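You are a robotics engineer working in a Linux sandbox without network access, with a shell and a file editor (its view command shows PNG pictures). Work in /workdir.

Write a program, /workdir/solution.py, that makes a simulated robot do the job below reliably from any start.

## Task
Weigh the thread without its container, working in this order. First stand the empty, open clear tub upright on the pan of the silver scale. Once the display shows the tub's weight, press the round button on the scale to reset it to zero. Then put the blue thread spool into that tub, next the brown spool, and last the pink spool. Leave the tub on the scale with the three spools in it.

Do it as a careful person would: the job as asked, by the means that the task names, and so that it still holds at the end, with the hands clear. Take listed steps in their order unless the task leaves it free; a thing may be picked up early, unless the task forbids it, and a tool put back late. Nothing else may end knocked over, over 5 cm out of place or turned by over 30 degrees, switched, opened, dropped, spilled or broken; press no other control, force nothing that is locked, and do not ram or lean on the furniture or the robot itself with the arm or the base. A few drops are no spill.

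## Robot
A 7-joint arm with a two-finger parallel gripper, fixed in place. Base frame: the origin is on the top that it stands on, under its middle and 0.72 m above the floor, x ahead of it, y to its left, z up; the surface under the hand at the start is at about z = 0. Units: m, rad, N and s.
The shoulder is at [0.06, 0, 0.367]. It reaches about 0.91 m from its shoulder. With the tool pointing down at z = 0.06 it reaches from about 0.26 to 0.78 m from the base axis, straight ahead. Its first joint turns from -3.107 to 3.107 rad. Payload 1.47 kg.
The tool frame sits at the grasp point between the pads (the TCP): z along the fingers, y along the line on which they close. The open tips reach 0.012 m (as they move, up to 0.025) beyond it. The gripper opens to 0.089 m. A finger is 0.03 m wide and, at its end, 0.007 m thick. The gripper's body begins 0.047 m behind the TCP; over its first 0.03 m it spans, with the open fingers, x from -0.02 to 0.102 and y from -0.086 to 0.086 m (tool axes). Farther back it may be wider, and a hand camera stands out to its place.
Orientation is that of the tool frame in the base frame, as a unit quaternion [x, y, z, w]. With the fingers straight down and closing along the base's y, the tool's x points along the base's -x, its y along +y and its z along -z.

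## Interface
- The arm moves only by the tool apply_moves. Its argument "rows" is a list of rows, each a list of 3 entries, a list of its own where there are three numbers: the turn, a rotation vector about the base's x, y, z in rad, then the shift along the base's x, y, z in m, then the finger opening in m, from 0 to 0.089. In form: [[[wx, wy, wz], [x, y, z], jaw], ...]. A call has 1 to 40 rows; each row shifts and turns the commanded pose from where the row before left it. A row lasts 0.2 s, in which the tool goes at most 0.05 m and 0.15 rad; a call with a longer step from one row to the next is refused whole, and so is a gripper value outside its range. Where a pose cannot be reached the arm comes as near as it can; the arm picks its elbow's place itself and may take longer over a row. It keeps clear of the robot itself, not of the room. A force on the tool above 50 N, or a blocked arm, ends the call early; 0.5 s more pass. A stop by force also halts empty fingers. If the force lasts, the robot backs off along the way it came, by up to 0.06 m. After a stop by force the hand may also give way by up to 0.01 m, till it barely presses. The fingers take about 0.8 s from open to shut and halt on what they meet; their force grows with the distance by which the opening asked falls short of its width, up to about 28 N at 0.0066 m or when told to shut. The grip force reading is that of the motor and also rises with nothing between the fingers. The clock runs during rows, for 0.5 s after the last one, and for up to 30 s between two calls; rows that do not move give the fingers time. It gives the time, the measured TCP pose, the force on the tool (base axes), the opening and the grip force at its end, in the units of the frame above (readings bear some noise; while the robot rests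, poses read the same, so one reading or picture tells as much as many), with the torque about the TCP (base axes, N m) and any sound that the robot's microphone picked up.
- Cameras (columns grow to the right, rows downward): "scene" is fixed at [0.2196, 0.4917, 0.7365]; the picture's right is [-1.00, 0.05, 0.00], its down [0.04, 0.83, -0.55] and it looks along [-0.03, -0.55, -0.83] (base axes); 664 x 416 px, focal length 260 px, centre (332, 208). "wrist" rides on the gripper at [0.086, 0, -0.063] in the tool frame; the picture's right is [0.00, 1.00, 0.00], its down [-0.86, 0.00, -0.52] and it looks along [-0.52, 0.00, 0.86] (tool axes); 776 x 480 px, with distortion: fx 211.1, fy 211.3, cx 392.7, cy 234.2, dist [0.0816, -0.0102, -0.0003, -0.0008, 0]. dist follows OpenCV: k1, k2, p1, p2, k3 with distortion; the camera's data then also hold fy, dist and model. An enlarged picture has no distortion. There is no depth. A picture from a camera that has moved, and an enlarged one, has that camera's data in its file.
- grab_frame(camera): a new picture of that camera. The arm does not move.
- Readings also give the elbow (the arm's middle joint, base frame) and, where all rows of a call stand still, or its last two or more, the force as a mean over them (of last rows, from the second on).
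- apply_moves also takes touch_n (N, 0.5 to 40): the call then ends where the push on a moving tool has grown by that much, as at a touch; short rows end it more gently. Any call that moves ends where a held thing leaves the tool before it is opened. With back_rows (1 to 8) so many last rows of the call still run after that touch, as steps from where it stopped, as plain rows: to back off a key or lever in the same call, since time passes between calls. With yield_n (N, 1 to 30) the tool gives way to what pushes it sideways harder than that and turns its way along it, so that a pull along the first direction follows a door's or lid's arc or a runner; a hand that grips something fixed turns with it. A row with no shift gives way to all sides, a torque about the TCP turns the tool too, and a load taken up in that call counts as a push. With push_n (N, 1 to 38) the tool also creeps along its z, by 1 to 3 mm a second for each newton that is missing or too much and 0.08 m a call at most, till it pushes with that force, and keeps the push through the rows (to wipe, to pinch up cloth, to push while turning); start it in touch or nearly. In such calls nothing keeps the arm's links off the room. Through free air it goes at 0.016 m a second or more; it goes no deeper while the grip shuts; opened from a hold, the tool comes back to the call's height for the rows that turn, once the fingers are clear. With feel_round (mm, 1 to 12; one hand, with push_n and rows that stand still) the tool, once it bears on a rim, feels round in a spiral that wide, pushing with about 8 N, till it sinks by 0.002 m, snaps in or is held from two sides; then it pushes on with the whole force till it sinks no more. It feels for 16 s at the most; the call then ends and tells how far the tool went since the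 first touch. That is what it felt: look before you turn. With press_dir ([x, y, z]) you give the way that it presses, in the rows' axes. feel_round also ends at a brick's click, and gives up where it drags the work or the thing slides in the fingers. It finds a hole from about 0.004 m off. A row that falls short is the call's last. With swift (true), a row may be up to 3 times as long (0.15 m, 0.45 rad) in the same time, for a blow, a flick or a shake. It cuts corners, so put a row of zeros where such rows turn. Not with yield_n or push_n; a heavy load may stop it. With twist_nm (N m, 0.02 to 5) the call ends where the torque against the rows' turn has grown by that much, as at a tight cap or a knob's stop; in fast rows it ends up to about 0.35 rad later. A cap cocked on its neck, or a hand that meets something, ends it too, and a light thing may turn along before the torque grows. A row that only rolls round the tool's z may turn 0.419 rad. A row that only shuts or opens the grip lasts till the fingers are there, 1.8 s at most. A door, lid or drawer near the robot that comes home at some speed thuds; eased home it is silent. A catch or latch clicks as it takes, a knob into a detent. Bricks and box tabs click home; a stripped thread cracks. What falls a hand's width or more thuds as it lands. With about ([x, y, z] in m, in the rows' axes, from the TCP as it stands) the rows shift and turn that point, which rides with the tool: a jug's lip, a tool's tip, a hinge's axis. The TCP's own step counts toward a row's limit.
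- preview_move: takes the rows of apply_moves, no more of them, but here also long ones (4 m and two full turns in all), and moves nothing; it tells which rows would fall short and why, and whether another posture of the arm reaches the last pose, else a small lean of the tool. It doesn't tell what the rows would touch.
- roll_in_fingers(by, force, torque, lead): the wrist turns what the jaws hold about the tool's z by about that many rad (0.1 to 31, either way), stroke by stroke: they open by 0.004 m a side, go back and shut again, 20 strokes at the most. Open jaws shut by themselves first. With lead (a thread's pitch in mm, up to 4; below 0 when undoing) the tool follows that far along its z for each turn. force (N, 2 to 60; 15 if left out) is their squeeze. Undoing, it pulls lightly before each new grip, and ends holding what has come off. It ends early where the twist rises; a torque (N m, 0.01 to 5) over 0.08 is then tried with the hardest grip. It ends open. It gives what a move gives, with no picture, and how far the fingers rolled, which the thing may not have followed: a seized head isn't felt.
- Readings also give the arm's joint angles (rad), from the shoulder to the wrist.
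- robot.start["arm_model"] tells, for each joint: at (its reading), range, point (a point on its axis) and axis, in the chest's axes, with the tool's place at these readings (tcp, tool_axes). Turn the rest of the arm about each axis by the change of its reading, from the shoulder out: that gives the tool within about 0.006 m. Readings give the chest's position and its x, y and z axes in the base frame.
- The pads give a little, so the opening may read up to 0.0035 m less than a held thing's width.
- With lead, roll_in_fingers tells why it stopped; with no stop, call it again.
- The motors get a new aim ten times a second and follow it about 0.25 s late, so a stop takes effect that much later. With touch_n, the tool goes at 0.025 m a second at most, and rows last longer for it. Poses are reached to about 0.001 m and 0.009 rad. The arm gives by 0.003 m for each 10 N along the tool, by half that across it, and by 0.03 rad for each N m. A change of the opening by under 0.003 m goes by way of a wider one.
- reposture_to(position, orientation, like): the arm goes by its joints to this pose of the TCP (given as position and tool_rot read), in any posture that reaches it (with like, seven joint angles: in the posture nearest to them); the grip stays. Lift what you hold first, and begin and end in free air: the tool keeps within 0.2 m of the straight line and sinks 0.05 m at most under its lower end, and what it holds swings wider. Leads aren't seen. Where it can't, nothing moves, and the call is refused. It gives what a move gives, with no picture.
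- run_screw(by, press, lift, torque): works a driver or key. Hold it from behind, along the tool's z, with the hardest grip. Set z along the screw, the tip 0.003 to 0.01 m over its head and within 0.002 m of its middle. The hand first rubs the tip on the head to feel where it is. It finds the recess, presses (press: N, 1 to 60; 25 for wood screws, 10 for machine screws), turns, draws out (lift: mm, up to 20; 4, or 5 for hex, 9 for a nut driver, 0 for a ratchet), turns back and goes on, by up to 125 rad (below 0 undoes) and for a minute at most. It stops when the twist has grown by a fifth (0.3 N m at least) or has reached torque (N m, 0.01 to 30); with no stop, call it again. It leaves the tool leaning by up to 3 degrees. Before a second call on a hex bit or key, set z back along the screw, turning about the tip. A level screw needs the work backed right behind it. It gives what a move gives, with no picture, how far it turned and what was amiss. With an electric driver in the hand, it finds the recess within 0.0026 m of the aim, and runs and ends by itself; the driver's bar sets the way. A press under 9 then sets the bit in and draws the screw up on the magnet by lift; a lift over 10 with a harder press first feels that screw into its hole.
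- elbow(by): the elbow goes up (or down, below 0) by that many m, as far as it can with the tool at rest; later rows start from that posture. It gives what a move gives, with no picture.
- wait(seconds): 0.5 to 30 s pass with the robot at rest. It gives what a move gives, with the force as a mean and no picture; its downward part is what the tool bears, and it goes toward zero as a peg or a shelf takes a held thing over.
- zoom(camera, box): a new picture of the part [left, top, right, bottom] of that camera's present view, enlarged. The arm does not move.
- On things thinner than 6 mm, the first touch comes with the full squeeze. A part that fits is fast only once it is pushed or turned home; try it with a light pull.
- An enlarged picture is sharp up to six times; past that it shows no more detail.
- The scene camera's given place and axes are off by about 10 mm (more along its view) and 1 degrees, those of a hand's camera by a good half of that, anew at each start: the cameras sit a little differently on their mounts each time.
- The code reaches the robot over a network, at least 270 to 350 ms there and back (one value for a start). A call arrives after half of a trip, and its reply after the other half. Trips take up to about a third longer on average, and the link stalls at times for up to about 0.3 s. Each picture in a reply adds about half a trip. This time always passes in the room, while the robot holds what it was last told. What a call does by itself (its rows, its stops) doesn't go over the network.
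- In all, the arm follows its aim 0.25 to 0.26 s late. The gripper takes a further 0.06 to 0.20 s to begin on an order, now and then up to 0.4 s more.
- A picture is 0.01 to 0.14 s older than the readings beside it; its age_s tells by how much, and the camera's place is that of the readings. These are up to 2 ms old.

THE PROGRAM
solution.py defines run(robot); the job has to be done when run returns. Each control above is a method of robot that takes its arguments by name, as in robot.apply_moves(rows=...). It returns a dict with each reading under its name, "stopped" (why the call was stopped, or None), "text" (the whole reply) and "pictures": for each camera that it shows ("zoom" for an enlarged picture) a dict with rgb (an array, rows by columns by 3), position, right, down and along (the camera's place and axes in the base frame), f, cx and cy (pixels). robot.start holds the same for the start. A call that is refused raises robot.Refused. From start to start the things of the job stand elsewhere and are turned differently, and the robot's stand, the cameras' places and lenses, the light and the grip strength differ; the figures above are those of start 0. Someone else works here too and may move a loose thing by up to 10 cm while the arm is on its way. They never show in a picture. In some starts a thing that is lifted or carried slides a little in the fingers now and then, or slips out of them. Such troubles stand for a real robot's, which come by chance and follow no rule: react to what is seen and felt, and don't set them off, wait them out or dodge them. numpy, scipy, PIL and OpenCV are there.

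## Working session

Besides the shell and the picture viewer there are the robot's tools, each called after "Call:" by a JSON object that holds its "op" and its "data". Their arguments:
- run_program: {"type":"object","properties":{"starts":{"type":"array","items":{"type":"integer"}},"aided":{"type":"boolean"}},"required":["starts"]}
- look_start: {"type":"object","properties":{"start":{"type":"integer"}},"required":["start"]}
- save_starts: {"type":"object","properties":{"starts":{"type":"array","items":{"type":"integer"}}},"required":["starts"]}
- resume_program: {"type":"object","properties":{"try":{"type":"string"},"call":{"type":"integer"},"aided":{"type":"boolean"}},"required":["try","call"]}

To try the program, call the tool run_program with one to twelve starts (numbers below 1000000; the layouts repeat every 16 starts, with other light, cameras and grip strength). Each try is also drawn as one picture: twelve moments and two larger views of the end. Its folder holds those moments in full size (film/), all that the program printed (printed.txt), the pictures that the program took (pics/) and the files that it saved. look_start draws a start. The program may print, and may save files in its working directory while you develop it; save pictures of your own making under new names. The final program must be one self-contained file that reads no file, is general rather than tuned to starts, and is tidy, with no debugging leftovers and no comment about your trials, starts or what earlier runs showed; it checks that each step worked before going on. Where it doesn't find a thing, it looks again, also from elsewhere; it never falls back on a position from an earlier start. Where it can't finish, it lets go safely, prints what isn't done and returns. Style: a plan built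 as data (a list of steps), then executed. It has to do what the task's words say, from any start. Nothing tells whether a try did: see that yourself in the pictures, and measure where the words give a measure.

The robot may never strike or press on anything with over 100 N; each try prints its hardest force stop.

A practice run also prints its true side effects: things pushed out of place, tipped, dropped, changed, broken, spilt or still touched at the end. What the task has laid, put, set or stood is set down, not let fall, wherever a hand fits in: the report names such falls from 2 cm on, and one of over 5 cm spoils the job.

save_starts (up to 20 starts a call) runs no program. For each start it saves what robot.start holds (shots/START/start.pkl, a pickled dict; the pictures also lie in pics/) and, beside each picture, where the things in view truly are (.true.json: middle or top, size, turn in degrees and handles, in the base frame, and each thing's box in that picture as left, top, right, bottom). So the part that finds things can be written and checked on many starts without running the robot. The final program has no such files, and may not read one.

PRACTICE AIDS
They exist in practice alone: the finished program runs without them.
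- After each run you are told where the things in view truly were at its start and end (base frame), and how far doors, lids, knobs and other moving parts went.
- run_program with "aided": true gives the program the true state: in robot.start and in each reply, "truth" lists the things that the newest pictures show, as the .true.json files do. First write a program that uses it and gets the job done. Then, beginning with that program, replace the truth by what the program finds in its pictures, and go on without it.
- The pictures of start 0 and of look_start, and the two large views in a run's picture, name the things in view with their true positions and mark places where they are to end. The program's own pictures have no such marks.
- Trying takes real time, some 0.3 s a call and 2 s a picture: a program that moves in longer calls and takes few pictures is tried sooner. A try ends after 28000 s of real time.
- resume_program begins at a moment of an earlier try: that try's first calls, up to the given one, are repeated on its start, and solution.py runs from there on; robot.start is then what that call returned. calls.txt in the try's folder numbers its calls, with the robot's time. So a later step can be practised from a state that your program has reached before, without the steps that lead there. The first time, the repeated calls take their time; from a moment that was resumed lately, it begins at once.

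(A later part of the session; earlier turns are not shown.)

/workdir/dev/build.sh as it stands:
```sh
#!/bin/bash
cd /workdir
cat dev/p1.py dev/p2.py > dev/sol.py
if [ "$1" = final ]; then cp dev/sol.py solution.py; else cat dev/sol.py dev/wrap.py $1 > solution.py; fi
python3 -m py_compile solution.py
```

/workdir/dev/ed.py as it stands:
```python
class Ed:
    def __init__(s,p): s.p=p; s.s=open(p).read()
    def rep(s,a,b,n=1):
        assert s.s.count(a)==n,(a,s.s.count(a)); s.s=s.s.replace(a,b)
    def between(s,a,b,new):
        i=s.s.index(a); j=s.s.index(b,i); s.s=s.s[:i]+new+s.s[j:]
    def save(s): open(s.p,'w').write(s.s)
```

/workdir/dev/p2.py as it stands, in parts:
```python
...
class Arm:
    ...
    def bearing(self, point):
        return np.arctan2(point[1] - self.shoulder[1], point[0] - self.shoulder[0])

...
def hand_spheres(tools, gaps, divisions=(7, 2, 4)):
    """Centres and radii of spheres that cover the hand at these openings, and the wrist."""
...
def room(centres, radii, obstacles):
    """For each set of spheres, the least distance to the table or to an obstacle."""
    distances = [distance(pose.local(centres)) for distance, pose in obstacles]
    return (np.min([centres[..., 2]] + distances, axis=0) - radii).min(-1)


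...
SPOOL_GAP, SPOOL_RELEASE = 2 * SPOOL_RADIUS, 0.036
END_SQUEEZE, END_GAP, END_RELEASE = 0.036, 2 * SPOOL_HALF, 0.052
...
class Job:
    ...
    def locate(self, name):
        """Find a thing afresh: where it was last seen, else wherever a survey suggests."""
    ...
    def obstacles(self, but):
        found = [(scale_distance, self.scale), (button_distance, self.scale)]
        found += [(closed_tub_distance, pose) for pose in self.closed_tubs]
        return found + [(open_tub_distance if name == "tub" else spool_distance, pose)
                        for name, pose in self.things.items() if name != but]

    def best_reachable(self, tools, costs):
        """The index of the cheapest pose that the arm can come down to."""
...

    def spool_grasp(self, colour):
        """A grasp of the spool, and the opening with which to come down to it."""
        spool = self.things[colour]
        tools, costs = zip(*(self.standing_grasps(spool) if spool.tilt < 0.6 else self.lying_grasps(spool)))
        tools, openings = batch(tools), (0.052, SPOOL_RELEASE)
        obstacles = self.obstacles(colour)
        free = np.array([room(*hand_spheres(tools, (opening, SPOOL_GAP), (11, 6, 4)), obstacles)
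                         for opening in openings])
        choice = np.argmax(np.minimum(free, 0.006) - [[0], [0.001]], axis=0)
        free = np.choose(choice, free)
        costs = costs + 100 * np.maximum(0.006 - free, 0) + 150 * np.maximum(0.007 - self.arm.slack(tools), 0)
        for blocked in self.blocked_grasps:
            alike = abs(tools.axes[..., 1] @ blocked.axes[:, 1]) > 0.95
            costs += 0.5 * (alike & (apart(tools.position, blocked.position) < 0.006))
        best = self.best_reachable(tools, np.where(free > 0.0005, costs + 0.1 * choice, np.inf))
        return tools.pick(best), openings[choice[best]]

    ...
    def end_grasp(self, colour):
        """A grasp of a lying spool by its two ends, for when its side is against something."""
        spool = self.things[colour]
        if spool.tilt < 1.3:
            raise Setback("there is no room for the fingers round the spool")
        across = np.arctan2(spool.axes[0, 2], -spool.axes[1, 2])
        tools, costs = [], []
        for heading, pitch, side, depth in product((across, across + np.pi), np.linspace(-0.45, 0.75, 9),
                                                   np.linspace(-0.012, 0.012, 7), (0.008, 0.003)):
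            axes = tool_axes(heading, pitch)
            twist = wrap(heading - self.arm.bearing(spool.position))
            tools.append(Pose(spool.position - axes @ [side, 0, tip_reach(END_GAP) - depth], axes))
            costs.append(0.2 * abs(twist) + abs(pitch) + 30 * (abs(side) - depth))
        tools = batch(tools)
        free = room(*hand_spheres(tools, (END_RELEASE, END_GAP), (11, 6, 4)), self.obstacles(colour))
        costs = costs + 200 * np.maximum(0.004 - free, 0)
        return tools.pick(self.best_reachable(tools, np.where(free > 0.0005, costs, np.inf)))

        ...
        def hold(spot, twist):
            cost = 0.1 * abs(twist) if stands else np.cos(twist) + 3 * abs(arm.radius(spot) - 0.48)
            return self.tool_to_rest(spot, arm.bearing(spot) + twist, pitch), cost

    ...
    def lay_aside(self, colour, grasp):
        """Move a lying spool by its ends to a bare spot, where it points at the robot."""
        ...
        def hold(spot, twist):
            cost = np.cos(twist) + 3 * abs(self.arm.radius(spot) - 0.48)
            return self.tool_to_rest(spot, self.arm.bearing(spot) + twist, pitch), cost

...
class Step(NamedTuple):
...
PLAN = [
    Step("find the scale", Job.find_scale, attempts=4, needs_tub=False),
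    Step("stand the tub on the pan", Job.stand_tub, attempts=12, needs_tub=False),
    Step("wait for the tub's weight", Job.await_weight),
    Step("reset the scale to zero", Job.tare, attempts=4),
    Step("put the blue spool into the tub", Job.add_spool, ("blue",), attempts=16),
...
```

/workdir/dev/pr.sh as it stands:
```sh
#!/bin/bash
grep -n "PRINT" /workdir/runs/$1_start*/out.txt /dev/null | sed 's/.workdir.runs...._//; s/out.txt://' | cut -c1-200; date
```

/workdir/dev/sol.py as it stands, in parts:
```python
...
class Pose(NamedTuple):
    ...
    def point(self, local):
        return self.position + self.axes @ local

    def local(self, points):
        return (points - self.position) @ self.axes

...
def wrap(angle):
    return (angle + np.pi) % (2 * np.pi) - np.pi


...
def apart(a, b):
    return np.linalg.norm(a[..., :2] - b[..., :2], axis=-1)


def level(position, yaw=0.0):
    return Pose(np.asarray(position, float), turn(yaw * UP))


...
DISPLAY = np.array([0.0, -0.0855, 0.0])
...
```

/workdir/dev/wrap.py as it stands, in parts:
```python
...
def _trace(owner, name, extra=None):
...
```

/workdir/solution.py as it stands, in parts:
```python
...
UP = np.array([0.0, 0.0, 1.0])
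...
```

```bash
cd /workdir && sed -i 's/np.linspace(-0.012, 0.012, 7), (0.008, 0.003)/np.linspace(-0.016, 0.016, 9), (0.008, 0.003)/' dev/p2.py && sed -n 118,130p runs/028_start56/calls.txt | tr '\n' ';' && cat > dev/x_pink.py <<'E'

PLAN[1:6] = [Step('look', lambda job: job.locate('tub'), needs_tub=False)]
E
cat > dev/x_end.py <<'E'

def _wedge(job, where):
    job.locate('pink')
    def fake(hold, size, opening):
        del job.parking_pose
        fr = job.scale if where == 'scale' else job.things['tub']
        s = -1 if where == 'scale' else np.sign(fr.local(job.scale.point(DISPLAY))[1])
        spot = fr.point(np.array([0.02, -0.11 - 0.0165, -0.018] if where == 'scale' else [0, s * 0.0565, 0]))
        heading = fr.yaw + s * np.pi / 2
        return hold(spot, wrap(heading - job.arm.bearing(spot)))[0]
    job.parking_pose = fake
    job.lay_aside('pink', job.end_grasp('pink'))
_trace(Job, 'end_grasp')
PLAN[1:6] = [Step('look', lambda job: job.locate('tub'), needs_tub=False), Step('w1', _wedge, ('scale',)), Step('w2', _wedge, ('tub',))]
E
bash dev/build.sh dev/x_end.py
```

```text
118 221.2 s zoom;119 223.6 s apply_moves;120 225.6 s apply_moves;121 228.3 s apply_moves;122 229.7 s apply_moves;123 231.7 s apply_moves;124 233.7 s apply_moves;125 234.0 s zoom;126 236.4 s apply_moves;127 236.7 s zoom;128 240.7 s apply_moves;129 241.0 s zoom;130 243.4 s apply_moves;
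```

Call:
{"op": "resume_program", "data": {"try": "028_start56", "call": 128, "aided": true}}

```text
start 56: the program ran to its end; ended at 981 s after 374 calls; force stops 0; side effects: none; picture: runs/029_start56/film.png
truly, at the start (base frame, m): sorting tub middle [0.28, -0.108, 0.02], turned -135.0 degrees; scale pan top [0.333, 0.316, 0.018], turned 48.0 degrees; scale tare button middle [0.447, 0.287, 0.019], slid to -0.0 (shut 0.0, open 0.002); thread spool middle [0.543, 0.263, 0.022], turned 108.0 degrees; thread spool middle [0.602, 0.285, 0.022], turned 22.0 degrees; thread spool middle [0.46, 0.12, 0.022], turned -153.0 degrees; scale middle [0.347, 0.304, 0.009], turned 48.0 degrees; yellow lid middle [0.495, 0.495, 0.004], turned 49.0 degrees; shirt button tub lid middle [0.255, 0.156, 0.039], turned 53.0 degrees; top second notions cabinet drawer middle [0.129, 0.595, 0.248], slid to 0.0 (shut 0.0, open 0.125); top third notions cabinet drawer middle [0.197, 0.663, 0.248], slid to 0.0 (shut 0.0, open 0.125); shirt button tub middle [0.255, 0.156, 0.02], turned 53.0 degrees; 11 mm shirt button middle [0.253, 0.177, 0.004], turned 135.0 degrees; 11 mm shirt button middle [0.263, 0.166, 0.004], turned 94.0 degrees; 11 mm shirt button middle [0.276, 0.154, 0.004], turned 94.0 degrees; 11 mm shirt button middle [0.256, 0.155, 0.004], turned 111.0 degrees
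truly, at the end (base frame, m): sorting tub middle [0.337, 0.318, 0.038], turned -42.0 degrees; scale pan top [0.333, 0.316, 0.018], turned 48.0 degrees; scale tare button middle [0.447, 0.287, 0.019], slid to -0.0 (shut 0.0, open 0.002); thread spool middle [0.315, 0.295, 0.042], turned 128.0 degrees; thread spool middle [0.336, 0.317, 0.042], turned 40.0 degrees; thread spool middle [0.381, 0.274, 0.032], turned 139.0 degrees; scale middle [0.347, 0.304, 0.009], turned 48.0 degrees; shirt button tub lid middle [0.255, 0.156, 0.039], turned 53.0 degrees; shirt button tub middle [0.255, 0.156, 0.02], turned 53.0 degrees; 11 mm shirt button middle [0.276, 0.154, 0.004], turned 94.0 degrees; 11 mm shirt button middle [0.263, 0.166, 0.004], turned 94.0 degrees; 11 mm shirt button middle [0.253, 0.177, 0.004], turned 135.0 degrees; 11 mm shirt button middle [0.256, 0.155, 0.004], turned 111.0 degrees; 11 mm shirt button middle [0.265, 0.144, 0.004], turned 127.0 degrees; 11 mm shirt button middle [0.242, 0.167, 0.004], turned 103.0 degrees; 11 mm shirt button middle [0.244, 0.147, 0.004], turned 45.0 degrees
truly, parts that move: scale tare button slides from 0 (shut) to 2 (open) mm: -0 at the start, -0 to 1.4 on the way, -0 at the end; top second notions cabinet drawer slides from 0 (shut) to 125 (open) mm: 0 at the start, 0 to 0 on the way, 0 at the end; top third notions cabinet drawer slides from 0 (shut) to 125 (open) mm: 0 at the start, 0 to 0 on the way, 0 at the end; top right notions cabinet drawer slides from 0 (shut) to 125 (open) mm: 0 at the start, 0 to 0 on the way, 0 at the end; second third notions cabinet drawer slides from 0 (shut) to 125 (open) mm: 0 at the start, 0 to 0 on the way, 0 at the end
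```

```bash
cd /workdir && grep -n "PRINT\|attempt\|end_grasp\|spool_grasp\|recognise_spool (pink\|touch_down" runs/029_start56/out.txt | cut -c1-190 | head -36; n=$(grep -n "attempt ((w2" runs/029_start56/out.txt | cut -d: -f1); sed -n "$n,\$p" runs/029_start56/out.txt | grep -v "fit_" | head -34 | cut -c1-190
```

```text
39: # attempt ((find the scale, <function Job.find_scale at 0x7f3db46451c0>, (), 4, False)) -> True  7.7s
108:PRINT look: it is not to be seen
163: # attempt ((look, <function <lambda> at 0x7f3db46472e0>, (), 3, False)) -> True  39.6s
176: # recognise_spool (pink, (V31, V32), [0.5144 0.2483 0.0321]) -> <[0.5158 0.2472 0.0126] y62 t90> ERR [ 0.8 -0.8 -1.4] tilt 90 0.6s
190: # recognise_spool (pink, (V33, V34), [0.5144 0.2483 0.0321]) -> <[0.5162 0.247  0.0141] y-84 t84> ERR [ 1.2 -1.   0.1] tilt 90 1.4s
193: # end_grasp (pink) -> <[0.5162 0.247  0.0296] y63 t0>  0.2s
205: # touch_down (<[0.4526 0.2359 0.031 ] y-42 t0>) -> 0.011  0.0s
209: # attempt ((w1, <function _wedge at 0x7f3db46471a0>, (scale), 3, True)) -> True  4.2s
217: # recognise_spool (pink, (V37, V38), [0.4534 0.2334 0.0265]) -> <[0.449  0.2323 0.0141] y-42 t90> ERR [-1.   0.3  0.1] tilt 90 0.6s
220: # end_grasp (pink) -> <[0.452  0.2296 0.0297] y-42 t0>  0.2s
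233: # touch_down (<[0.3792 0.2777 0.0463] y-41 t0>) -> 0.000  0.0s
237: # attempt ((w2, <function _wedge at 0x7f3db46471a0>, (tub), 3, True)) -> True  1.2s
272: # recognise_spool (pink, (V41, V42), [0.3778 0.2797 0.0321]) -> <[0.3784 0.2781 0.0334] y-20 t86> ERR [-0.6  0.1  1.4] tilt 90 2.2s
274: ! spool_grasp there is no free pose for the hand within reach
276: # end_grasp (pink) -> <[0.38   0.2765 0.0487] y-43 t9>  0.2s
287:PRINT put the pink spool into the tub: there is no bare spot on the table
291: # touch_down (<[0.38   0.2756 0.049 ] y-43 t8>) -> -0.000  0.0s
330: # recognise_spool (pink, (V45, V46), [0.334  0.3161 0.018 ]) -> <[0.3795 0.2762 0.0319] y-24 t88> ERR [-0.5  0.2 -0.1] tilt 90 2.5s
351: # recognise_spool (pink, (V47, V48), [0.3795 0.2762 0.0319]) -> <[0.3793 0.2757 0.032 ] y65 t90> ERR [-0.7 -0.3  0. ] tilt 90 0.5s
353: ! spool_grasp there is no free pose for the hand within reach
355: # end_grasp (pink) -> <[0.3793 0.2757 0.0526] y-40 t0>  0.2s
366:PRINT put the pink spool into the tub: there is no bare spot on the table
370: # touch_down (<[0.3792 0.2755 0.0524] y-40 t0>) -> 0.000  0.0s
413: # recognise_spool (pink, (V51, V52), [0.3338 0.3164 0.018 ]) -> <[0.383  0.2759 0.0385] y48 t81> ERR [2.  1.9 6.5] tilt 90 2.1s
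449: # recognise_spool (pink, (V53, V54), [0.383  0.2759 0.0385]) -> <[0.3806 0.2739 0.0332] y-37 t85> ERR [-0.4 -0.1  1.2] tilt 90 2.4s
452: # spool_grasp (pink) -> (<[0.3937 0.2743 0.0559] y47 t24>, 0.036)  0.1s
458:PRINT put the pink spool into the tub: the hand met something on its way down
495: # recognise_spool (pink, (V56, V57), [0.334  0.3162 0.018 ]) -> <[0.3826 0.2758 0.0382] y-41 t81> ERR [1.6 1.8 6.2] tilt 90 2.3s
516: # recognise_spool (pink, (V58, V59), [0.3826 0.2758 0.0382]) -> <[0.3797 0.2739 0.0321] y-40 t90> ERR [-1.3 -0.1  0.1] tilt 90 0.5s
519: # spool_grasp (pink) -> (<[0.3862 0.2684 0.0523] y50 t23>, 0.036)  0.1s
525:PRINT put the pink spool into the tub: the hand met something on its way down
562: # recognise_spool (pink, (V61, V62), [0.3326 0.3173 0.018 ]) -> <[0.3827 0.2758 0.0381] y94 t81> ERR [1.7 1.8 6.1] tilt 90 2.4s
583: # recognise_spool (pink, (V63, V64), [0.3827 0.2758 0.0381]) -> <[0.3797 0.2736 0.0324] y-40 t90> ERR [-1.3 -0.4  0.4] tilt 90 0.5s
586: # spool_grasp (pink) -> (<[0.394  0.2773 0.0526] y50 t23>, 0.036)  0.1s
592:PRINT put the pink spool into the tub: the hand met something on its way down
633: # recognise_spool (pink, (V66, V67), [0.3325 0.317  0.018 ]) -> <[0.3827 0.2759 0.0381] y-37 t81> ERR [1.7 1.9 6.1] tilt 90 2.4s
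 # attempt ((w2, <function _wedge at 0x7f3db46471a0>, (tub), 3, True)) -> True  1.2s
apply 472.6 13  [0.4095, 0.2019, 0.1355] [30.  0.  0.] 0.0888 0.1 [ 0.2  0.2  0.3  2.5 -0.1  0.5  0.1]  
apply 475.1 6  [0.3038, 0.3207, 0.1337] [53. -0. -0.] 0.0888 0.1 [ 0.4  0.2  0.5  2.5 -0.2  0.5  0.2]  
 # recognise_tub ((V41, V42), [0.3778 0.2797 0.0321], 0.150) -> <[0.334  0.3161 0.018 ] y50 t0> ERR [-1.   1.1 -0. ] tilt 0 0.9s
 # recognise_spool (blue, (V41, V42), [0.3778 0.2797 0.0321]) -> <[0.3137 0.2917 0.0411] y0 t0> ERR [-1.3 -0.3 -0.9] tilt 0 0.3s
 # recognise_spool (brown, (V41, V42), [0.3778 0.2797 0.0321]) -> <[0.3336 0.3135 0.041 ] y0 t0> ERR [-1.4  0.5 -1. ] tilt 0 0.1s
 # recognise_spool (pink, (V41, V42), [0.3778 0.2797 0.0321]) -> <[0.3784 0.2781 0.0334] y-20 t86> ERR [-0.6  0.1  1.4] tilt 90 2.2s
 # inspect (pink, [0.3778 0.2797 0.0321]) -> {'pink', 'brown', 'blue', 'tub'}  3.6s
 ! spool_grasp there is no free pose for the hand within reach
preview every row is in reach
 # end_grasp (pink) -> <[0.38   0.2765 0.0487] y-43 t9>  0.2s
apply 484.3 19  [0.3802, 0.2771, 0.0831] [-43.  -9.   0.] 0.052 0.0 [0.4 0.4 0.2 2.4 0.2 0.4 1.3]  
 # follow (pink) -> [ 0.0004 -0.0004 -0.0001] ERR [-0.2 -0.3  1.3] tilt 90 0.2s
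apply 486.3 3  [0.3806, 0.2758, 0.0833] [-43.  -9.   0.] 0.052 0.0 [0.4 0.4 0.2 2.4 0.2 0.4 1.2]  
apply 489.9 14 2.5 [0.3801, 0.2756, 0.0488] [-43.  -8.  -0.] 0.052 0.1 [0.4 0.5 0.2 2.4 0.1 0.3 1.3]  
 # follow (pink) -> [ 0.0008 -0.0008  0.0003] ERR [ 0.6 -1.1  1.6] tilt 90 0.2s
apply 492.5 2  [0.38, 0.2756, 0.049] [-43.  -8.  -0.] 0.0438 21.3 [0.4 0.5 0.2 2.4 0.1 0.3 1.3]  
apply 494.3 5  [0.3801, 0.2752, 0.1109] [-43.  -8.  -0.] 0.0438 21.2 [0.4 0.3 0.2 2.4 0.2 0.5 1.3]  
 ! parking_pose there is no bare spot on the table
PRINT put the pink spool into the tub: there is no bare spot on the table
apply 496.9 9  [0.3798, 0.2758, 0.0737] [-43.  -8.  -0.] 0.0438 21.2 [0.4 0.4 0.2 2.4 0.2 0.4 1.3]  
apply 499.6 9 2.0 [0.3799, 0.2761, 0.0528] [-43.  -8.  -0.] 0.0438 20.5 [0.4 0.5 0.2 2.4 0.1 0.3 1.3]  
apply 501.4 23 2.0 [0.3804, 0.2759, 0.0488] [-43.  -8.  -0.] 0.0431 20.7 [0.4 0.5 0.2 2.4 0.1 0.3 1.3] stopped in row 5: the force on the tool changed by 
 # touch_down (<[0.38   0.2756 0.049 ] y-43 t8>) -> -0.000  0.0s
apply 503.0 2  [0.3803, 0.2759, 0.0488] [-43.  -8.  -0.] 0.0572 0.1 [0.4 0.5 0.2 2.4 0.1 0.3 1.3]  
apply 505.6 9  [0.3801, 0.2757, 0.1247] [-43.  -8.  -0.] 0.0572 0.0 [0.4 0.3 0.3 2.4 0.1 0.5 1.3]  
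apply 506.7 1  [0.3801, 0.2757, 0.1245] [-43.  -8.  -0.] 0.0572 0.1 [0.4 0.3 0.3 2.4 0.1 0.5 1.3]  
apply 508.3 2  [0.3801, 0.2757, 0.1245] [-43.  -9.   0.] 0.0888 0.0 [0.4 0.3 0.3 2.4 0.2 0.5 1.3]  
apply 512.3 16  [0.3761, 0.2433, 0.1348] [37. -0. -0.] 0.0888 0.0 [ 0.3  0.2  0.4  2.5 -0.1  0.5  0.1]  
apply 515.0 7  [0.2548, 0.3478, 0.1352] [61.  0. -0.] 0.0888 0.0 [ 0.5  0.2  0.6  2.5 -0.2  0.5  0.2]  
 # recognise_tub ((V45, V46), [0.334  0.3161 0.018 ], 0.150) -> <[0.3341 0.3164 0.018 ] y49 t0> ERR [-0.9  1.4 -0. ] tilt 0 0.8s
 # recognise_spool (blue, (V45, V46), [0.334  0.3161 0.018 ]) -> <[0.3135 0.292  0.0412] y0 t0> ERR [-0.5  0.  -0.8] tilt 0 0.2s
 # recognise_spool (brown, (V45, V46), [0.334  0.3161 0.018 ]) -> <[0.3336 0.3137 0.0412] y0 t0> ERR [-1.4  0.7 -0.8] tilt 0 0.1s
 # recognise_spool (pink, (V45, V46), [0.334  0.3161 0.018 ]) -> <[0.3795 0.2762 0.0319] y-24 t88> ERR [-0.5  0.2 -0.1] tilt 90 2.5s
```

```bash
cd /workdir && PYTHONPATH=dev python3 - <<'E'
from ed import Ed
e=Ed('dev/p2.py')
e.rep('''        for blocked in self.blocked_grasps:
''','''        needed = 0.0005
        for blocked in self.blocked_grasps:
''',1)
e.rep('''        best = self.best_reachable(tools, np.where(free > 0.0005, costs + 0.1 * choice, np.inf))
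''','''            if apart(blocked.position, spool.position) < 0.03:
                needed = min(needed + 0.001, 0.0035)
        best = self.best_reachable(tools, np.where(free > needed, costs + 0.1 * choice, np.inf))
''',1)
e.save()
for f in ('dev/x_end.py','dev/x_pink.py'):
    s=open(f).read().replace("lambda job: job.locate('tub')","_look")
    s='''
def _look(job):
    job.on_table += [np.array(p) for p in ([0.28,-0.108],[0.543,0.263],[0.602,0.285],[0.46,0.12])]
    job.things['tub'] = level([0.335,0.315,0.018], np.radians(50))
    job.locate('tub')
'''+s
    open(f,'w').write(s)
E
bash dev/build.sh dev/x_end.py
```

```text
(no output)
```

Call:
{"op": "resume_program", "data": {"try": "028_start56", "call": 128, "aided": true}}

```text
start 56: the program ran to its end; ended at 583 s after 175 calls; force stops 0; side effects: none; picture: runs/030_start56/film.png
truly, at the start (base frame, m): sorting tub middle [0.28, -0.108, 0.02], turned -135.0 degrees; scale pan top [0.333, 0.316, 0.018], turned 48.0 degrees; scale tare button middle [0.447, 0.287, 0.019], slid to -0.0 (shut 0.0, open 0.002); thread spool middle [0.543, 0.263, 0.022], turned 108.0 degrees; thread spool middle [0.602, 0.285, 0.022], turned 22.0 degrees; thread spool middle [0.46, 0.12, 0.022], turned -153.0 degrees; scale middle [0.347, 0.304, 0.009], turned 48.0 degrees; yellow lid middle [0.495, 0.495, 0.004], turned 49.0 degrees; shirt button tub lid middle [0.255, 0.156, 0.039], turned 53.0 degrees; top second notions cabinet drawer middle [0.129, 0.595, 0.248], slid to 0.0 (shut 0.0, open 0.125); top third notions cabinet drawer middle [0.197, 0.663, 0.248], slid to 0.0 (shut 0.0, open 0.125); shirt button tub middle [0.255, 0.156, 0.02], turned 53.0 degrees; 11 mm shirt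 button middle [0.253, 0.177, 0.004], turned 135.0 degrees; 11 mm shirt button middle [0.263, 0.166, 0.004], turned 94.0 degrees; 11 mm shirt button middle [0.276, 0.154, 0.004], turned 94.0 degrees; 11 mm shirt button middle [0.256, 0.155, 0.004], turned 111.0 degrees
truly, at the end (base frame, m): sorting tub middle [0.33, 0.323, 0.038], turned -35.0 degrees; scale pan top [0.333, 0.316, 0.018], turned 48.0 degrees; scale tare button middle [0.447, 0.288, 0.019], slid to -0.0 (shut 0.0, open 0.002); thread spool middle [0.321, 0.292, 0.042], turned 141.0 degrees; thread spool middle [0.339, 0.315, 0.042], turned 50.0 degrees; thread spool middle [0.349, 0.348, 0.042], turned -135.0 degrees; scale middle [0.347, 0.304, 0.009], turned 48.0 degrees; shirt button tub lid middle [0.255, 0.156, 0.039], turned 53.0 degrees; 11 mm shirt button middle [0.276, 0.154, 0.004], turned 94.0 degrees; shirt button tub middle [0.255, 0.156, 0.02], turned 53.0 degrees; 11 mm shirt button middle [0.263, 0.166, 0.004], turned 94.0 degrees; 11 mm shirt button middle [0.253, 0.177, 0.004], turned 135.0 degrees; 11 mm shirt button middle [0.265, 0.144, 0.004], turned 127.0 degrees; 11 mm shirt button middle [0.256, 0.155, 0.004], turned 111.0 degrees; 11 mm shirt button middle [0.242, 0.167, 0.004], turned 103.0 degrees; 11 mm shirt button middle [0.258, 0.133, 0.004], turned 49.0 degrees
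truly, parts that move: scale tare button slides from 0 (shut) to 2 (open) mm: -0 at the start, -0 to -0 on the way, -0 at the end; top second notions cabinet drawer slides from 0 (shut) to 125 (open) mm: 0 at the start, 0 to 0 on the way, 0 at the end; top third notions cabinet drawer slides from 0 (shut) to 125 (open) mm: 0 at the start, 0 to 0 on the way, 0 at the end
```

```bash
cd /workdir && grep -n "PRINT\|attempt\|end_grasp\|spool_grasp\|recognise_tub\|touch_down\|parking\|choose" runs/030_start56/out.txt | cut -c1-170 | sed -n 4,50p; bash dev/build.sh dev/x_pink.py
```

```text
86: # end_grasp (pink) -> <[0.5163 0.247  0.0299] y63 t0>  0.2s
99: # touch_down (<[0.4527 0.2332 0.0312] y-42 t0>) -> -0.002  0.0s
103: # attempt ((w1, <function _wedge at 0x7f16da8bb380>, (scale), 3, True)) -> True  3.9s
114: # end_grasp (pink) -> <[0.4581 0.2263 0.03  ] y-41 t0>  0.2s
126: # touch_down (<[0.3764 0.2787 0.0475] y-41 t0>) -> 0.028  0.0s
130: # attempt ((w2, <function _wedge at 0x7f16da8bb380>, (tub), 3, True)) -> True  1.8s
140: # recognise_tub ((V23, V24), [0.3825 0.2789 0.0596], 0.150) -> <[0.3293 0.3226 0.018 ] y55 t0> ERR [-0.7  0.6  0. ] tilt 0 1.0s
153: # spool_grasp (pink) -> (<[0.393  0.2859 0.0532] y50 t25>, 0.036)  0.1s
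159:PRINT put the pink spool into the tub: the hand met something on its way down
171: # recognise_tub ((V26, V27), [0.3293 0.3226 0.018 ], 0.150) -> <[0.3287 0.3236 0.018 ] y54 t0> ERR [-1.3  1.6  0. ] tilt 0 1.3s
207: # recognise_tub ((V28, V29), [0.3763 0.2732 0.0324], 0.150) -> <[0.3297 0.323  0.018 ] y55 t0> ERR [-0.3  1.  -0. ] tilt 0 1.2s
220: # spool_grasp (pink) -> (<[0.3906 0.2772 0.0522] y50 t23>, 0.036)  0.1s
226:PRINT put the pink spool into the tub: the hand met something on its way down
242: # recognise_tub ((V31, V32), [0.3297 0.323  0.018 ], 0.150) -> <[0.3287 0.3238 0.018 ] y54 t0> ERR [-1.3  0.8 -0. ] tilt 0 1.2s
278: # recognise_tub ((V33, V34), [0.377  0.2728 0.0317], 0.150) -> <[0.3299 0.3229 0.018 ] y55 t0> ERR [-0.1 -0.1 -0. ] tilt 0 1.3s
290: ! spool_grasp there is no free pose for the hand within reach
292: # end_grasp (pink) -> <[0.3799 0.2701 0.0472] y-40 t0>  0.2s
303: # parking_pose (<function Job.lay_aside.<locals>.hold at 0x7f16da8cc180>, 0.070, 0.052) -> <[0.4826 0.1546 0.0294] y-69 t0>  0.0s
307: # touch_down (<[0.4826 0.1546 0.0294] y-69 t0>) -> -0.000  0.0s
321: # spool_grasp (pink) -> (<[0.5016 0.1641 0.0313] y20 t30>, 0.052)  0.1s
338: # parking_pose (<function Job.stand_on_table.<locals>.hold at 0x7f16da2e28e0>, 0.070, 0.052) -> <[0.4734 0.1446 0.0485] y66 t52>  0.0s
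342: # touch_down (<[0.4734 0.1446 0.0485] y66 t52>) -> -0.001  0.0s
357: # spool_grasp (pink) -> (<[0.4797 0.153  0.0436] y20 t0>, 0.052)  0.8s
376: # choose_places () -> ([0.032 0.    0.   ], [0.03 0.   0.  ], [0.03 0.   0.  ])  0.3s
381: # touch_down (<[0.3484 0.3465 0.0645] y55 t0>) -> 0.001  0.0s
393: # recognise_tub ((V48, V49), [0.3299 0.3227 0.018 ], 0.150) -> <[0.3287 0.324  0.018 ] y54 t0> ERR [-1.3  1.   0. ] tilt 0 0.7s
401: # attempt ((put the pink spool into the tub, <function Job.add_spool at 0x7f16da8b9760>, (pink), 16, True)) -> True  25.1s
411: # recognise_tub ((V50, V51), [0.3287 0.324  0.018 ], 0.150) -> <[0.3287 0.3239 0.018 ] y54 t0> ERR [-1.3  0.9  0. ] tilt 0 0.8s
422: # attempt ((check the result, <function Job.check_result at 0x7f16da8b9800>, (), 2, True)) -> True  1.3s
```

Call:
{"op": "resume_program", "data": {"try": "028_start56", "call": 128, "aided": true}}

```text
start 56: the program ran to its end; ended at 427 s after 99 calls; force stops 0; side effects: none; picture: runs/031_start56/film.png
truly, at the start (base frame, m): sorting tub middle [0.28, -0.108, 0.02], turned -135.0 degrees; scale pan top [0.333, 0.316, 0.018], turned 48.0 degrees; scale tare button middle [0.447, 0.287, 0.019], slid to -0.0 (shut 0.0, open 0.002); thread spool middle [0.543, 0.263, 0.022], turned 108.0 degrees; thread spool middle [0.602, 0.285, 0.022], turned 22.0 degrees; thread spool middle [0.46, 0.12, 0.022], turned -153.0 degrees; scale middle [0.347, 0.304, 0.009], turned 48.0 degrees; yellow lid middle [0.495, 0.495, 0.004], turned 49.0 degrees; shirt button tub lid middle [0.255, 0.156, 0.039], turned 53.0 degrees; top second notions cabinet drawer middle [0.129, 0.595, 0.248], slid to 0.0 (shut 0.0, open 0.125); top third notions cabinet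 drawer middle [0.197, 0.663, 0.248], slid to 0.0 (shut 0.0, open 0.125); shirt button tub middle [0.255, 0.156, 0.02], turned 53.0 degrees; 11 mm shirt button middle [0.253, 0.177, 0.004], turned 135.0 degrees; 11 mm shirt button middle [0.263, 0.166, 0.004], turned 94.0 degrees; 11 mm shirt button middle [0.276, 0.154, 0.004], turned 94.0 degrees; 11 mm shirt button middle [0.256, 0.155, 0.004], turned 111.0 degrees
truly, at the end (base frame, m): sorting tub middle [0.335, 0.315, 0.038], turned -40.0 degrees; scale pan top [0.333, 0.316, 0.018], turned 48.0 degrees; scale tare button middle [0.447, 0.287, 0.019], slid to -0.0 (shut 0.0, open 0.002); thread spool middle [0.315, 0.292, 0.042], turned 130.0 degrees; thread spool middle [0.335, 0.313, 0.042], turned 42.0 degrees; thread spool middle [0.354, 0.34, 0.042], turned 22.0 degrees; scale middle [0.347, 0.304, 0.009], turned 48.0 degrees; shirt button tub lid middle [0.255, 0.156, 0.039], turned 53.0 degrees; 11 mm shirt button middle [0.276, 0.154, 0.004], turned 94.0 degrees; shirt button tub middle [0.255, 0.156, 0.02], turned 53.0 degrees; 11 mm shirt button middle [0.263, 0.166, 0.004], turned 94.0 degrees; 11 mm shirt button middle [0.253, 0.177, 0.004], turned 135.0 degrees; 11 mm shirt button middle [0.265, 0.144, 0.004], turned 127.0 degrees; 11 mm shirt button middle [0.256, 0.155, 0.004], turned 111.0 degrees; 11 mm shirt button middle [0.242, 0.167, 0.004], turned 103.0 degrees; 11 mm shirt button middle [0.258, 0.133, 0.004], turned 49.0 degrees
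truly, parts that move: scale tare button slides from 0 (shut) to 2 (open) mm: -0 at the start, -0 to -0 on the way, -0 at the end; top second notions cabinet drawer slides from 0 (shut) to 125 (open) mm: 0 at the start, 0 to 0 on the way, 0 at the end; top third notions cabinet drawer slides from 0 (shut) to 125 (open) mm: 0 at the start, 0 to 0 on the way, 0 at the end
```

```bash
cd /workdir && bash dev/pr.sh 031; PYTHONPATH=dev python3 - <<'E'
from ed import Ed
e=Ed('dev/p2.py')
e.rep('''        obstacles = self.obstacles(colour)
        free = np.array([room(*hand_spheres(tools, (opening, SPOOL_GAP), (11, 6, 4)), obstacles)
                         for opening in openings])
''','''        free = np.array([self.room_to_grasp(colour, tools, (opening, SPOOL_GAP)) for opening in openings])
''',1)
e.rep('''        free = room(*hand_spheres(tools, (END_RELEASE, END_GAP), (11, 6, 4)), self.obstacles(colour))
''','''        free = self.room_to_grasp(colour, tools, (END_RELEASE, END_GAP))
''',1)
e.rep('''    def spool_grasp(self, colour):''','''    def room_to_grasp(self, colour, tools, gaps):
        """The room that the hand has round a spool, at these poses and on its way down to them."""
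        centres, radii = hand_spheres(tools, gaps, (11, 6, 4))
        return np.minimum(*[room(centres + z * UP, radii, self.obstacles(colour)) for z in (0.0, 0.02)])

    def spool_grasp(self, colour):''',1)
e.save()
E
bash dev/build.sh final; awk 'length>110 {print FNR": "length}' solution.py; python3 dev/mc_grasp.py | cut -c1-44 | paste - - 
```

```text
start56/94:PRINT put the pink spool into the tub: something is no longer seen where it was
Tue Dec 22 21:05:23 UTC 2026
scale front END [-42.  -0.   0.] [-0.008   0	scale far END [48. -0.  0.] [-0.008   0.    
scale near END [48. -0.  0.] [ 0.004  -0.   	tub side out END [-48.  -0.   0.] [-0.012   
tub side out 5mm END [-48.  -0.   0.] [-0.00	tub side out 10mm END [-48.  -9.   0.] [-0. 
tub side out 45 ok [-93. -23. -11.] 0.036	tub far out END [42. -0.  0.] [-0.012  -0.  
tub near out END [42. -0.  0.] [0.012  0.   	tub side stand ok [123.  -0.   0.] 0.036
closed side END [53. -0.  0.] [-0.016   0.  	closed end END [-37.  -0.   0.] [-0.016  -0.
in side END [132.  -0.   0.] [0.004  0.     	in corner NONE ((array([-0.026,  0.   ,  0. 
in far end NONE ((array([-0.004,  0.   ,  0.	in near end NONE ((array([0.004, 0.   , 0.  
in mid cross ok [-48. -23.  -0.] 0.036	in mid END [-48.  -0.   0.] [0.     0.     0
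in diag NONE ((array([-0.031, -0.004,  0.   	in side b NONE ((array([-0.022,  0.   ,  0. 
in cross b NONE ((array([0.029, 0.   , 0.   	in cross2 b NONE ((array([-0.004,  0.   ,  0
in far b NONE ((array([0.006, 0.   , 0.   ])	in corner st NONE ((array([0.002, 0.   , 0. 
in side st ok [134.  -0.   0.] 0.036	
```

Call:
{"op": "run_program", "data": {"starts": [64,65,66,67,68,71]}}

```text
start 64: the program ran to its end; ended at 375 s after 197 calls; force stops 0; side effects: none; picture: runs/032_start64/film.png
truly, at the start (base frame, m): sorting tub middle [0.436, 0.106, 0.02], turned -54.0 degrees; scale pan top [0.333, 0.387, 0.018], turned 48.0 degrees; scale tare button middle [0.447, 0.358, 0.019], slid to -0.0 (shut 0.0, open 0.002); thread spool middle [0.61, 0.337, 0.022], turned 3.0 degrees; thread spool middle [0.62, 0.437, 0.022], turned 94.0 degrees; thread spool middle [0.494, 0.018, 0.022], turned 63.0 degrees; shirt button tub lid middle [0.255, 0.226, 0.039], turned 53.0 degrees; shirt button tub middle [0.255, 0.226, 0.02], turned 53.0 degrees; 11 mm shirt button middle [0.258, 0.204, 0.004], turned 49.0 degrees; 11 mm shirt button middle [0.265, 0.214, 0.004], turned 127.0 degrees; 11 mm shirt button middle [0.276, 0.225, 0.004], turned 94.0 degrees; sorting tub lid middle [0.205, 0.113, 0.004], turned 129.0 degrees; 11 mm shirt button middle [0.256, 0.225, 0.004], turned 111.0 degrees; 11 mm shirt button middle [0.244, 0.218, 0.004], turned 45.0 degrees; 11 mm shirt button middle [0.263, 0.237, 0.004], turned 94.0 degrees; 11 mm shirt button middle [0.233, 0.228, 0.004], turned 48.0 degrees
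truly, at the end (base frame, m): sorting tub middle [0.334, 0.389, 0.038], turned -34.0 degrees; scale pan top [0.333, 0.387, 0.018], turned 48.0 degrees; scale tare button middle [0.447, 0.358, 0.019], slid to -0.0 (shut 0.0, open 0.002); thread spool middle [0.318, 0.363, 0.042], turned 29.0 degrees; thread spool middle [0.333, 0.388, 0.042], turned -47.0 degrees; thread spool middle [0.348, 0.412, 0.042], turned 118.0 degrees; scale middle [0.347, 0.375, 0.009], turned 48.0 degrees; shirt button tub lid middle [0.255, 0.226, 0.039], turned 53.0 degrees; 11 mm shirt button middle [0.276, 0.225, 0.004], turned 94.0 degrees; shirt button tub middle [0.255, 0.226, 0.02], turned 53.0 degrees; 11 mm shirt button middle [0.263, 0.237, 0.004], turned 94.0 degrees; 11 mm shirt button middle [0.253, 0.248, 0.004], turned 135.0 degrees; 11 mm shirt button middle [0.265, 0.214, 0.004], turned 127.0 degrees; 11 mm shirt button middle [0.256, 0.225, 0.004], turned 111.0 degrees; 11 mm shirt button middle [0.242, 0.238, 0.004], turned 103.0 degrees; 11 mm shirt button middle [0.258, 0.204, 0.004], turned 49.0 degrees
truly, parts that move: scale tare button slides from 0 (shut) to 2 (open) mm: -0 at the start, -0 to 1.4 on the way, -0 at the end
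stand the tub on the pan: something is no longer seen where it was
put the brown spool into the tub: it slipped out of the fingers

start 65: the program ran to its end; ended at 277 s after 142 calls; force stops 0; side effects: none; picture: runs/032_start65/film.png
truly, at the start (base frame, m): sorting tub middle [0.257, -0.129, 0.02], turned 47.0 degrees; scale pan top [0.333, 0.316, 0.018], turned 48.0 degrees; scale tare button middle [0.447, 0.287, 0.019], slid to -0.0 (shut 0.0, open 0.002); thread spool middle [0.533, 0.184, 0.022], turned 7.0 degrees; thread spool middle [0.581, 0.335, 0.022], turned 152.0 degrees; thread spool middle [0.397, 0.025, 0.022], turned -72.0 degrees; sorting tub lid middle [0.205, 0.042, 0.004], turned 129.0 degrees
truly, at the end (base frame, m): sorting tub middle [0.331, 0.315, 0.038], turned 138.0 degrees; scale pan top [0.333, 0.316, 0.018], turned 48.0 degrees; scale tare button middle [0.447, 0.287, 0.019], slid to -0.0 (shut 0.0, open 0.002); thread spool middle [0.309, 0.293, 0.042], turned 35.0 degrees; thread spool middle [0.329, 0.314, 0.042], turned 167.0 degrees; thread spool middle [0.349, 0.338, 0.042], turned -26.0 degrees; scale middle [0.347, 0.304, 0.009], turned 48.0 degrees; shirt button tub lid middle [0.255, 0.156, 0.039], turned 53.0 degrees; 11 mm shirt button middle [0.276, 0.154, 0.004], turned 94.0 degrees; shirt button tub middle [0.255, 0.156, 0.02], turned 53.0 degrees; 11 mm shirt button middle [0.263, 0.166, 0.004], turned 94.0 degrees; 11 mm shirt button middle [0.253, 0.177, 0.004], turned 135.0 degrees; 11 mm shirt button middle [0.265, 0.144, 0.004], turned 127.0 degrees; 11 mm shirt button middle [0.256, 0.155, 0.004], turned 111.0 degrees; 11 mm shirt button middle [0.242, 0.167,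 0.004], turned 103.0 degrees; 11 mm shirt button middle [0.258, 0.133, 0.004], turned 49.0 degrees
truly, parts that move: scale tare button slides from 0 (shut) to 2 (open) mm: -0 at the start, -0 to 1.5 on the way, -0 at the end

start 66: the program ran to its end; ended at 287 s after 146 calls; force stops 0; side effects: none; picture: runs/032_start66/film.png
truly, at the start (base frame, m): sorting tub middle [0.259, -0.288, 0.02], turned -68.0 degrees; scale pan top [0.333, 0.245, 0.018], turned 48.0 degrees; scale tare button middle [0.447, 0.217, 0.019], slid to -0.0 (shut 0.0, open 0.002); thread spool middle [0.431, 0.327, 0.022], turned 115.0 degrees; thread spool middle [0.656, 0.324, 0.022], turned 97.0 degrees; thread spool middle [0.43, 0.066, 0.022], turned -22.0 degrees; shirt button tub lid middle [0.255, 0.085, 0.039], turned 53.0 degrees; scale middle [0.347, 0.233, 0.009], turned 48.0 degrees; shirt button tub middle [0.255, 0.085, 0.02], turned 53.0 degrees; 11 mm shirt button middle [0.276, 0.083, 0.004], turned 94.0 degrees; 11 mm shirt button middle [0.263, 0.095, 0.004], turned 94.0 degrees; 11 mm shirt button middle [0.253, 0.107, 0.004], turned 135.0 degrees; 11 mm shirt button middle [0.265, 0.073, 0.004], turned 127.0 degrees; 11 mm shirt button middle [0.256, 0.084, 0.004], turned 111.0 degrees; 11 mm shirt button middle [0.242, 0.097, 0.004], turned 103.0 degrees; 11 mm shirt button middle [0.258, 0.062, 0.004], turned 49.0 degrees
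truly, at the end (base frame, m): sorting tub middle [0.331, 0.246, 0.038], turned -47.0 degrees; scale pan top [0.333, 0.245, 0.018], turned 48.0 degrees; scale tare button middle [0.447, 0.217, 0.019], slid to -0.0 (shut 0.0, open 0.002); thread spool middle [0.309, 0.225, 0.042], turned 115.0 degrees; thread spool middle [0.33, 0.247, 0.042], turned 107.0 degrees; thread spool middle [0.351, 0.267, 0.042], turned 11.0 degrees; scale middle [0.347, 0.233, 0.009], turned 48.0 degrees; shirt button tub lid middle [0.255, 0.085, 0.039], turned 53.0 degrees; 11 mm shirt button middle [0.276, 0.083, 0.004], turned 94.0 degrees; shirt button tub middle [0.255, 0.085, 0.02], turned 53.0 degrees; 11 mm shirt button middle [0.263, 0.095, 0.004], turned 94.0 degrees; 11 mm shirt button middle [0.253, 0.107, 0.004], turned 135.0 degrees; 11 mm shirt button middle [0.265, 0.073, 0.004], turned 127.0 degrees; 11 mm shirt button middle [0.256, 0.084, 0.004], turned 111.0 degrees; 11 mm shirt button middle [0.242, 0.097, 0.004], turned 103.0 degrees; 11 mm shirt button middle [0.258, 0.062, 0.004], turned 49.0 degrees
truly, parts that move: scale tare button slides from 0 (shut) to 2 (open) mm: -0 at the start, -0 to 1.4 on the way, -0 at the end; top third notions cabinet drawer slides from 0 (shut) to 125 (open) mm: 0 at the start, 0 to 0 on the way, 0 at the end; top second notions cabinet drawer slides from 0 (shut) to 125 (open) mm: 0 at the start, 0 to 0 on the way, 0 at the end

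start 67: the program ran to its end; ended at 321 s after 160 calls; force stops 0; side effects: none; picture: runs/032_start67/film.png
truly, at the start (base frame, m): sorting tub middle [0.24, -0.214, 0.02], turned -14.0 degrees; scale pan top [0.333, 0.245, 0.018], turned 48.0 degrees; scale tare button middle [0.447, 0.217, 0.019], slid to -0.0 (shut 0.0, open 0.002); thread spool middle [0.555, 0.17, 0.022], turned -126.0 degrees; thread spool middle [0.636, 0.229, 0.022], turned 55.0 degrees; thread spool middle [0.515, -0.049, 0.022], turned -79.0 degrees; scale middle [0.346, 0.233, 0.009], turned 48.0 degrees; shirt button tub lid middle [0.255, 0.085, 0.039], turned 53.0 degrees; shirt button tub middle [0.255, 0.085, 0.02], turned 53.0 degrees; yellow lid middle [0.495, 0.424, 0.004], turned 49.0 degrees; sorting tub lid middle [0.205, -0.028, 0.004], turned 129.0 degrees
truly, at the end (base frame, m): sorting tub middle [0.333, 0.248, 0.038], turned 132.0 degrees; scale pan top [0.333, 0.245, 0.018], turned 48.0 degrees; scale tare button middle [0.447, 0.217, 0.019], slid to -0.0 (shut 0.0, open 0.002); thread spool middle [0.311, 0.227, 0.042], turned -111.0 degrees; thread spool middle [0.332, 0.248, 0.042], turned 72.0 degrees; thread spool middle [0.353, 0.268, 0.042], turned -30.0 degrees; scale middle [0.346, 0.233, 0.009], turned 48.0 degrees; shirt button tub lid middle [0.255, 0.085, 0.039], turned 53.0 degrees; 11 mm shirt button middle [0.276, 0.084, 0.004], turned 94.0 degrees; shirt button tub middle [0.255, 0.085, 0.02], turned 53.0 degrees; 11 mm shirt button middle [0.263, 0.095, 0.004], turned 94.0 degrees; 11 mm shirt button middle [0.253, 0.107, 0.004], turned 135.0 degrees; 11 mm shirt button middle [0.265, 0.073, 0.004], turned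 127.0 degrees; 11 mm shirt button middle [0.256, 0.084, 0.004], turned 111.0 degrees; 11 mm shirt button middle [0.242, 0.097, 0.004], turned 103.0 degrees; 11 mm shirt button middle [0.258, 0.062, 0.004], turned 49.0 degrees
truly, parts that move: scale tare button slides from 0 (shut) to 2 (open) mm: -0 at the start, -0 to 1.5 on the way, -0 at the end
put the blue spool into the tub: it slipped out of the fingers

start 68: the program ran to its end; ended at 322 s after 170 calls; force stops 0; side effects: none; picture: runs/032_start68/film.png
truly, at the start (base frame, m): sorting tub middle [0.47, -0.203, 0.02], turned 116.0 degrees; scale pan top [0.333, 0.245, 0.018], turned 48.0 degrees; scale tare button middle [0.447, 0.217, 0.019], slid to -0.0 (shut 0.0, open 0.002); thread spool middle [0.615, 0.191, 0.022], turned -171.0 degrees; thread spool middle [0.661, 0.281, 0.022], turned -152.0 degrees; thread spool middle [0.416, -0.091, 0.022], turned 34.0 degrees; sorting tub lid middle [0.205, -0.028, 0.004], turned 129.0 degrees; shirt button tub lid middle [0.255, 0.085, 0.039], turned 53.0 degrees
truly, at the end (base frame, m): sorting tub middle [0.334, 0.248, 0.038], turned 133.0 degrees; scale pan top [0.333, 0.245, 0.018], turned 48.0 degrees; scale tare button middle [0.447, 0.217, 0.019], slid to -0.0 (shut 0.0, open 0.002); thread spool middle [0.31, 0.229, 0.042], turned -147.0 degrees; thread spool middle [0.331, 0.248, 0.042], turned -129.0 degrees; thread spool middle [0.355, 0.271, 0.042], turned 91.0 degrees; scale middle [0.347, 0.233, 0.009], turned 48.0 degrees; shirt button tub lid middle [0.255, 0.085, 0.039], turned 53.0 degrees; 11 mm shirt button middle [0.276, 0.083, 0.004], turned 94.0 degrees; shirt button tub middle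 [0.255, 0.085, 0.02], turned 53.0 degrees; 11 mm shirt button middle [0.263, 0.095, 0.004], turned 94.0 degrees; 11 mm shirt button middle [0.253, 0.107, 0.004], turned 135.0 degrees; 11 mm shirt button middle [0.265, 0.073, 0.004], turned 127.0 degrees; 11 mm shirt button middle [0.256, 0.084, 0.004], turned 111.0 degrees; 11 mm shirt button middle [0.242, 0.097, 0.004], turned 103.0 degrees; 11 mm shirt button middle [0.258, 0.062, 0.004], turned 49.0 degrees
truly, parts that move: scale tare button slides from 0 (shut) to 2 (open) mm: -0 at the start, -0 to 1.5 on the way, -0 at the end
stand the tub on the pan: it slipped out of the fingers
stand the tub on the pan: something is no longer seen where it was

start 71: the program ran to its end; ended at 327 s after 170 calls; force stops 0; side effects: none; picture: runs/032_start71/film.png
truly, at the start (base frame, m): sorting tub middle [0.309, 0.084, 0.02], turned -55.0 degrees; scale pan top [0.709, 0.338, 0.018], turned 3.0 degrees; scale tare button middle [0.769, 0.237, 0.019], slid to -0.0 (shut 0.0, open 0.002); thread spool middle [0.82, 0.134, 0.022], turned -73.0 degrees; thread spool middle [0.896, 0.076, 0.022], turned -166.0 degrees; thread spool middle [0.634, 0.037, 0.022], turned 57.0 degrees; shirt button tub lid middle [0.54, 0.28, 0.039], turned 8.0 degrees; sorting tub lid middle [0.425, 0.235, 0.004], turned 84.0 degrees; 11 mm shirt button middle [0.526, 0.262, 0.004], turned 4.0 degrees; shirt button tub middle [0.54, 0.28, 0.02], turned 8.0 degrees; 11 mm shirt button middle [0.539, 0.264, 0.004], turned 82.0 degrees; 11 mm shirt button middle [0.554, 0.264, 0.004], turned 49.0 degrees; 11 mm shirt button middle [0.527, 0.281, 0.004], turned 0.0 degrees; 11 mm shirt button middle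 [0.541, 0.278, 0.004], turned 66.0 degrees; 11 mm shirt button middle [0.553, 0.281, 0.004], turned 49.0 degrees; 11 mm shirt button middle [0.526, 0.297, 0.004], turned 3.0 degrees
truly, at the end (base frame, m): sorting tub middle [0.701, 0.333, 0.038], turned -63.0 degrees; scale pan top [0.709, 0.338, 0.018], turned 3.0 degrees; scale tare button middle [0.769, 0.237, 0.019], slid to -0.0 (shut 0.0, open 0.002); thread spool middle [0.674, 0.319, 0.042], turned -55.0 degrees; thread spool middle [0.7, 0.333, 0.042], turned -144.0 degrees; thread spool middle [0.727, 0.346, 0.042], turned 81.0 degrees; scale middle [0.71, 0.32, 0.009], turned 3.0 degrees; shirt button tub lid middle [0.54, 0.28, 0.039], turned 8.0 degrees; 11 mm shirt button middle [0.554, 0.264, 0.004], turned 49.0 degrees; shirt button tub middle [0.54, 0.28, 0.02], turned 8.0 degrees; 11 mm shirt button middle [0.553, 0.281, 0.004], turned 49.0 degrees; 11 mm shirt button middle [0.554, 0.297, 0.004], turned 90.0 degrees; 11 mm shirt button middle [0.539, 0.264, 0.004], turned 82.0 degrees; 11 mm shirt button middle [0.541, 0.278, 0.004], turned 66.0 degrees; 11 mm shirt button middle [0.539, 0.298, 0.004], turned 58.0 degrees; 11 mm shirt button middle [0.526, 0.262, 0.004], turned 4.0 degrees
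truly, parts that move: scale tare button slides from 0 (shut) to 2 (open) mm: -0 at the start, -0 to 1.5 on the way, -0 at the end
```

```bash
cd /workdir && wc -l solution.py && md5sum solution.py && ls runs | tail -8
```

```text
1675 solution.py
e7e372cf1a0d0f4cd350e524226e7e0d  solution.py
030_start56
031_start56
032_start64
032_start65
032_start66
032_start67
032_start68
032_start71
```

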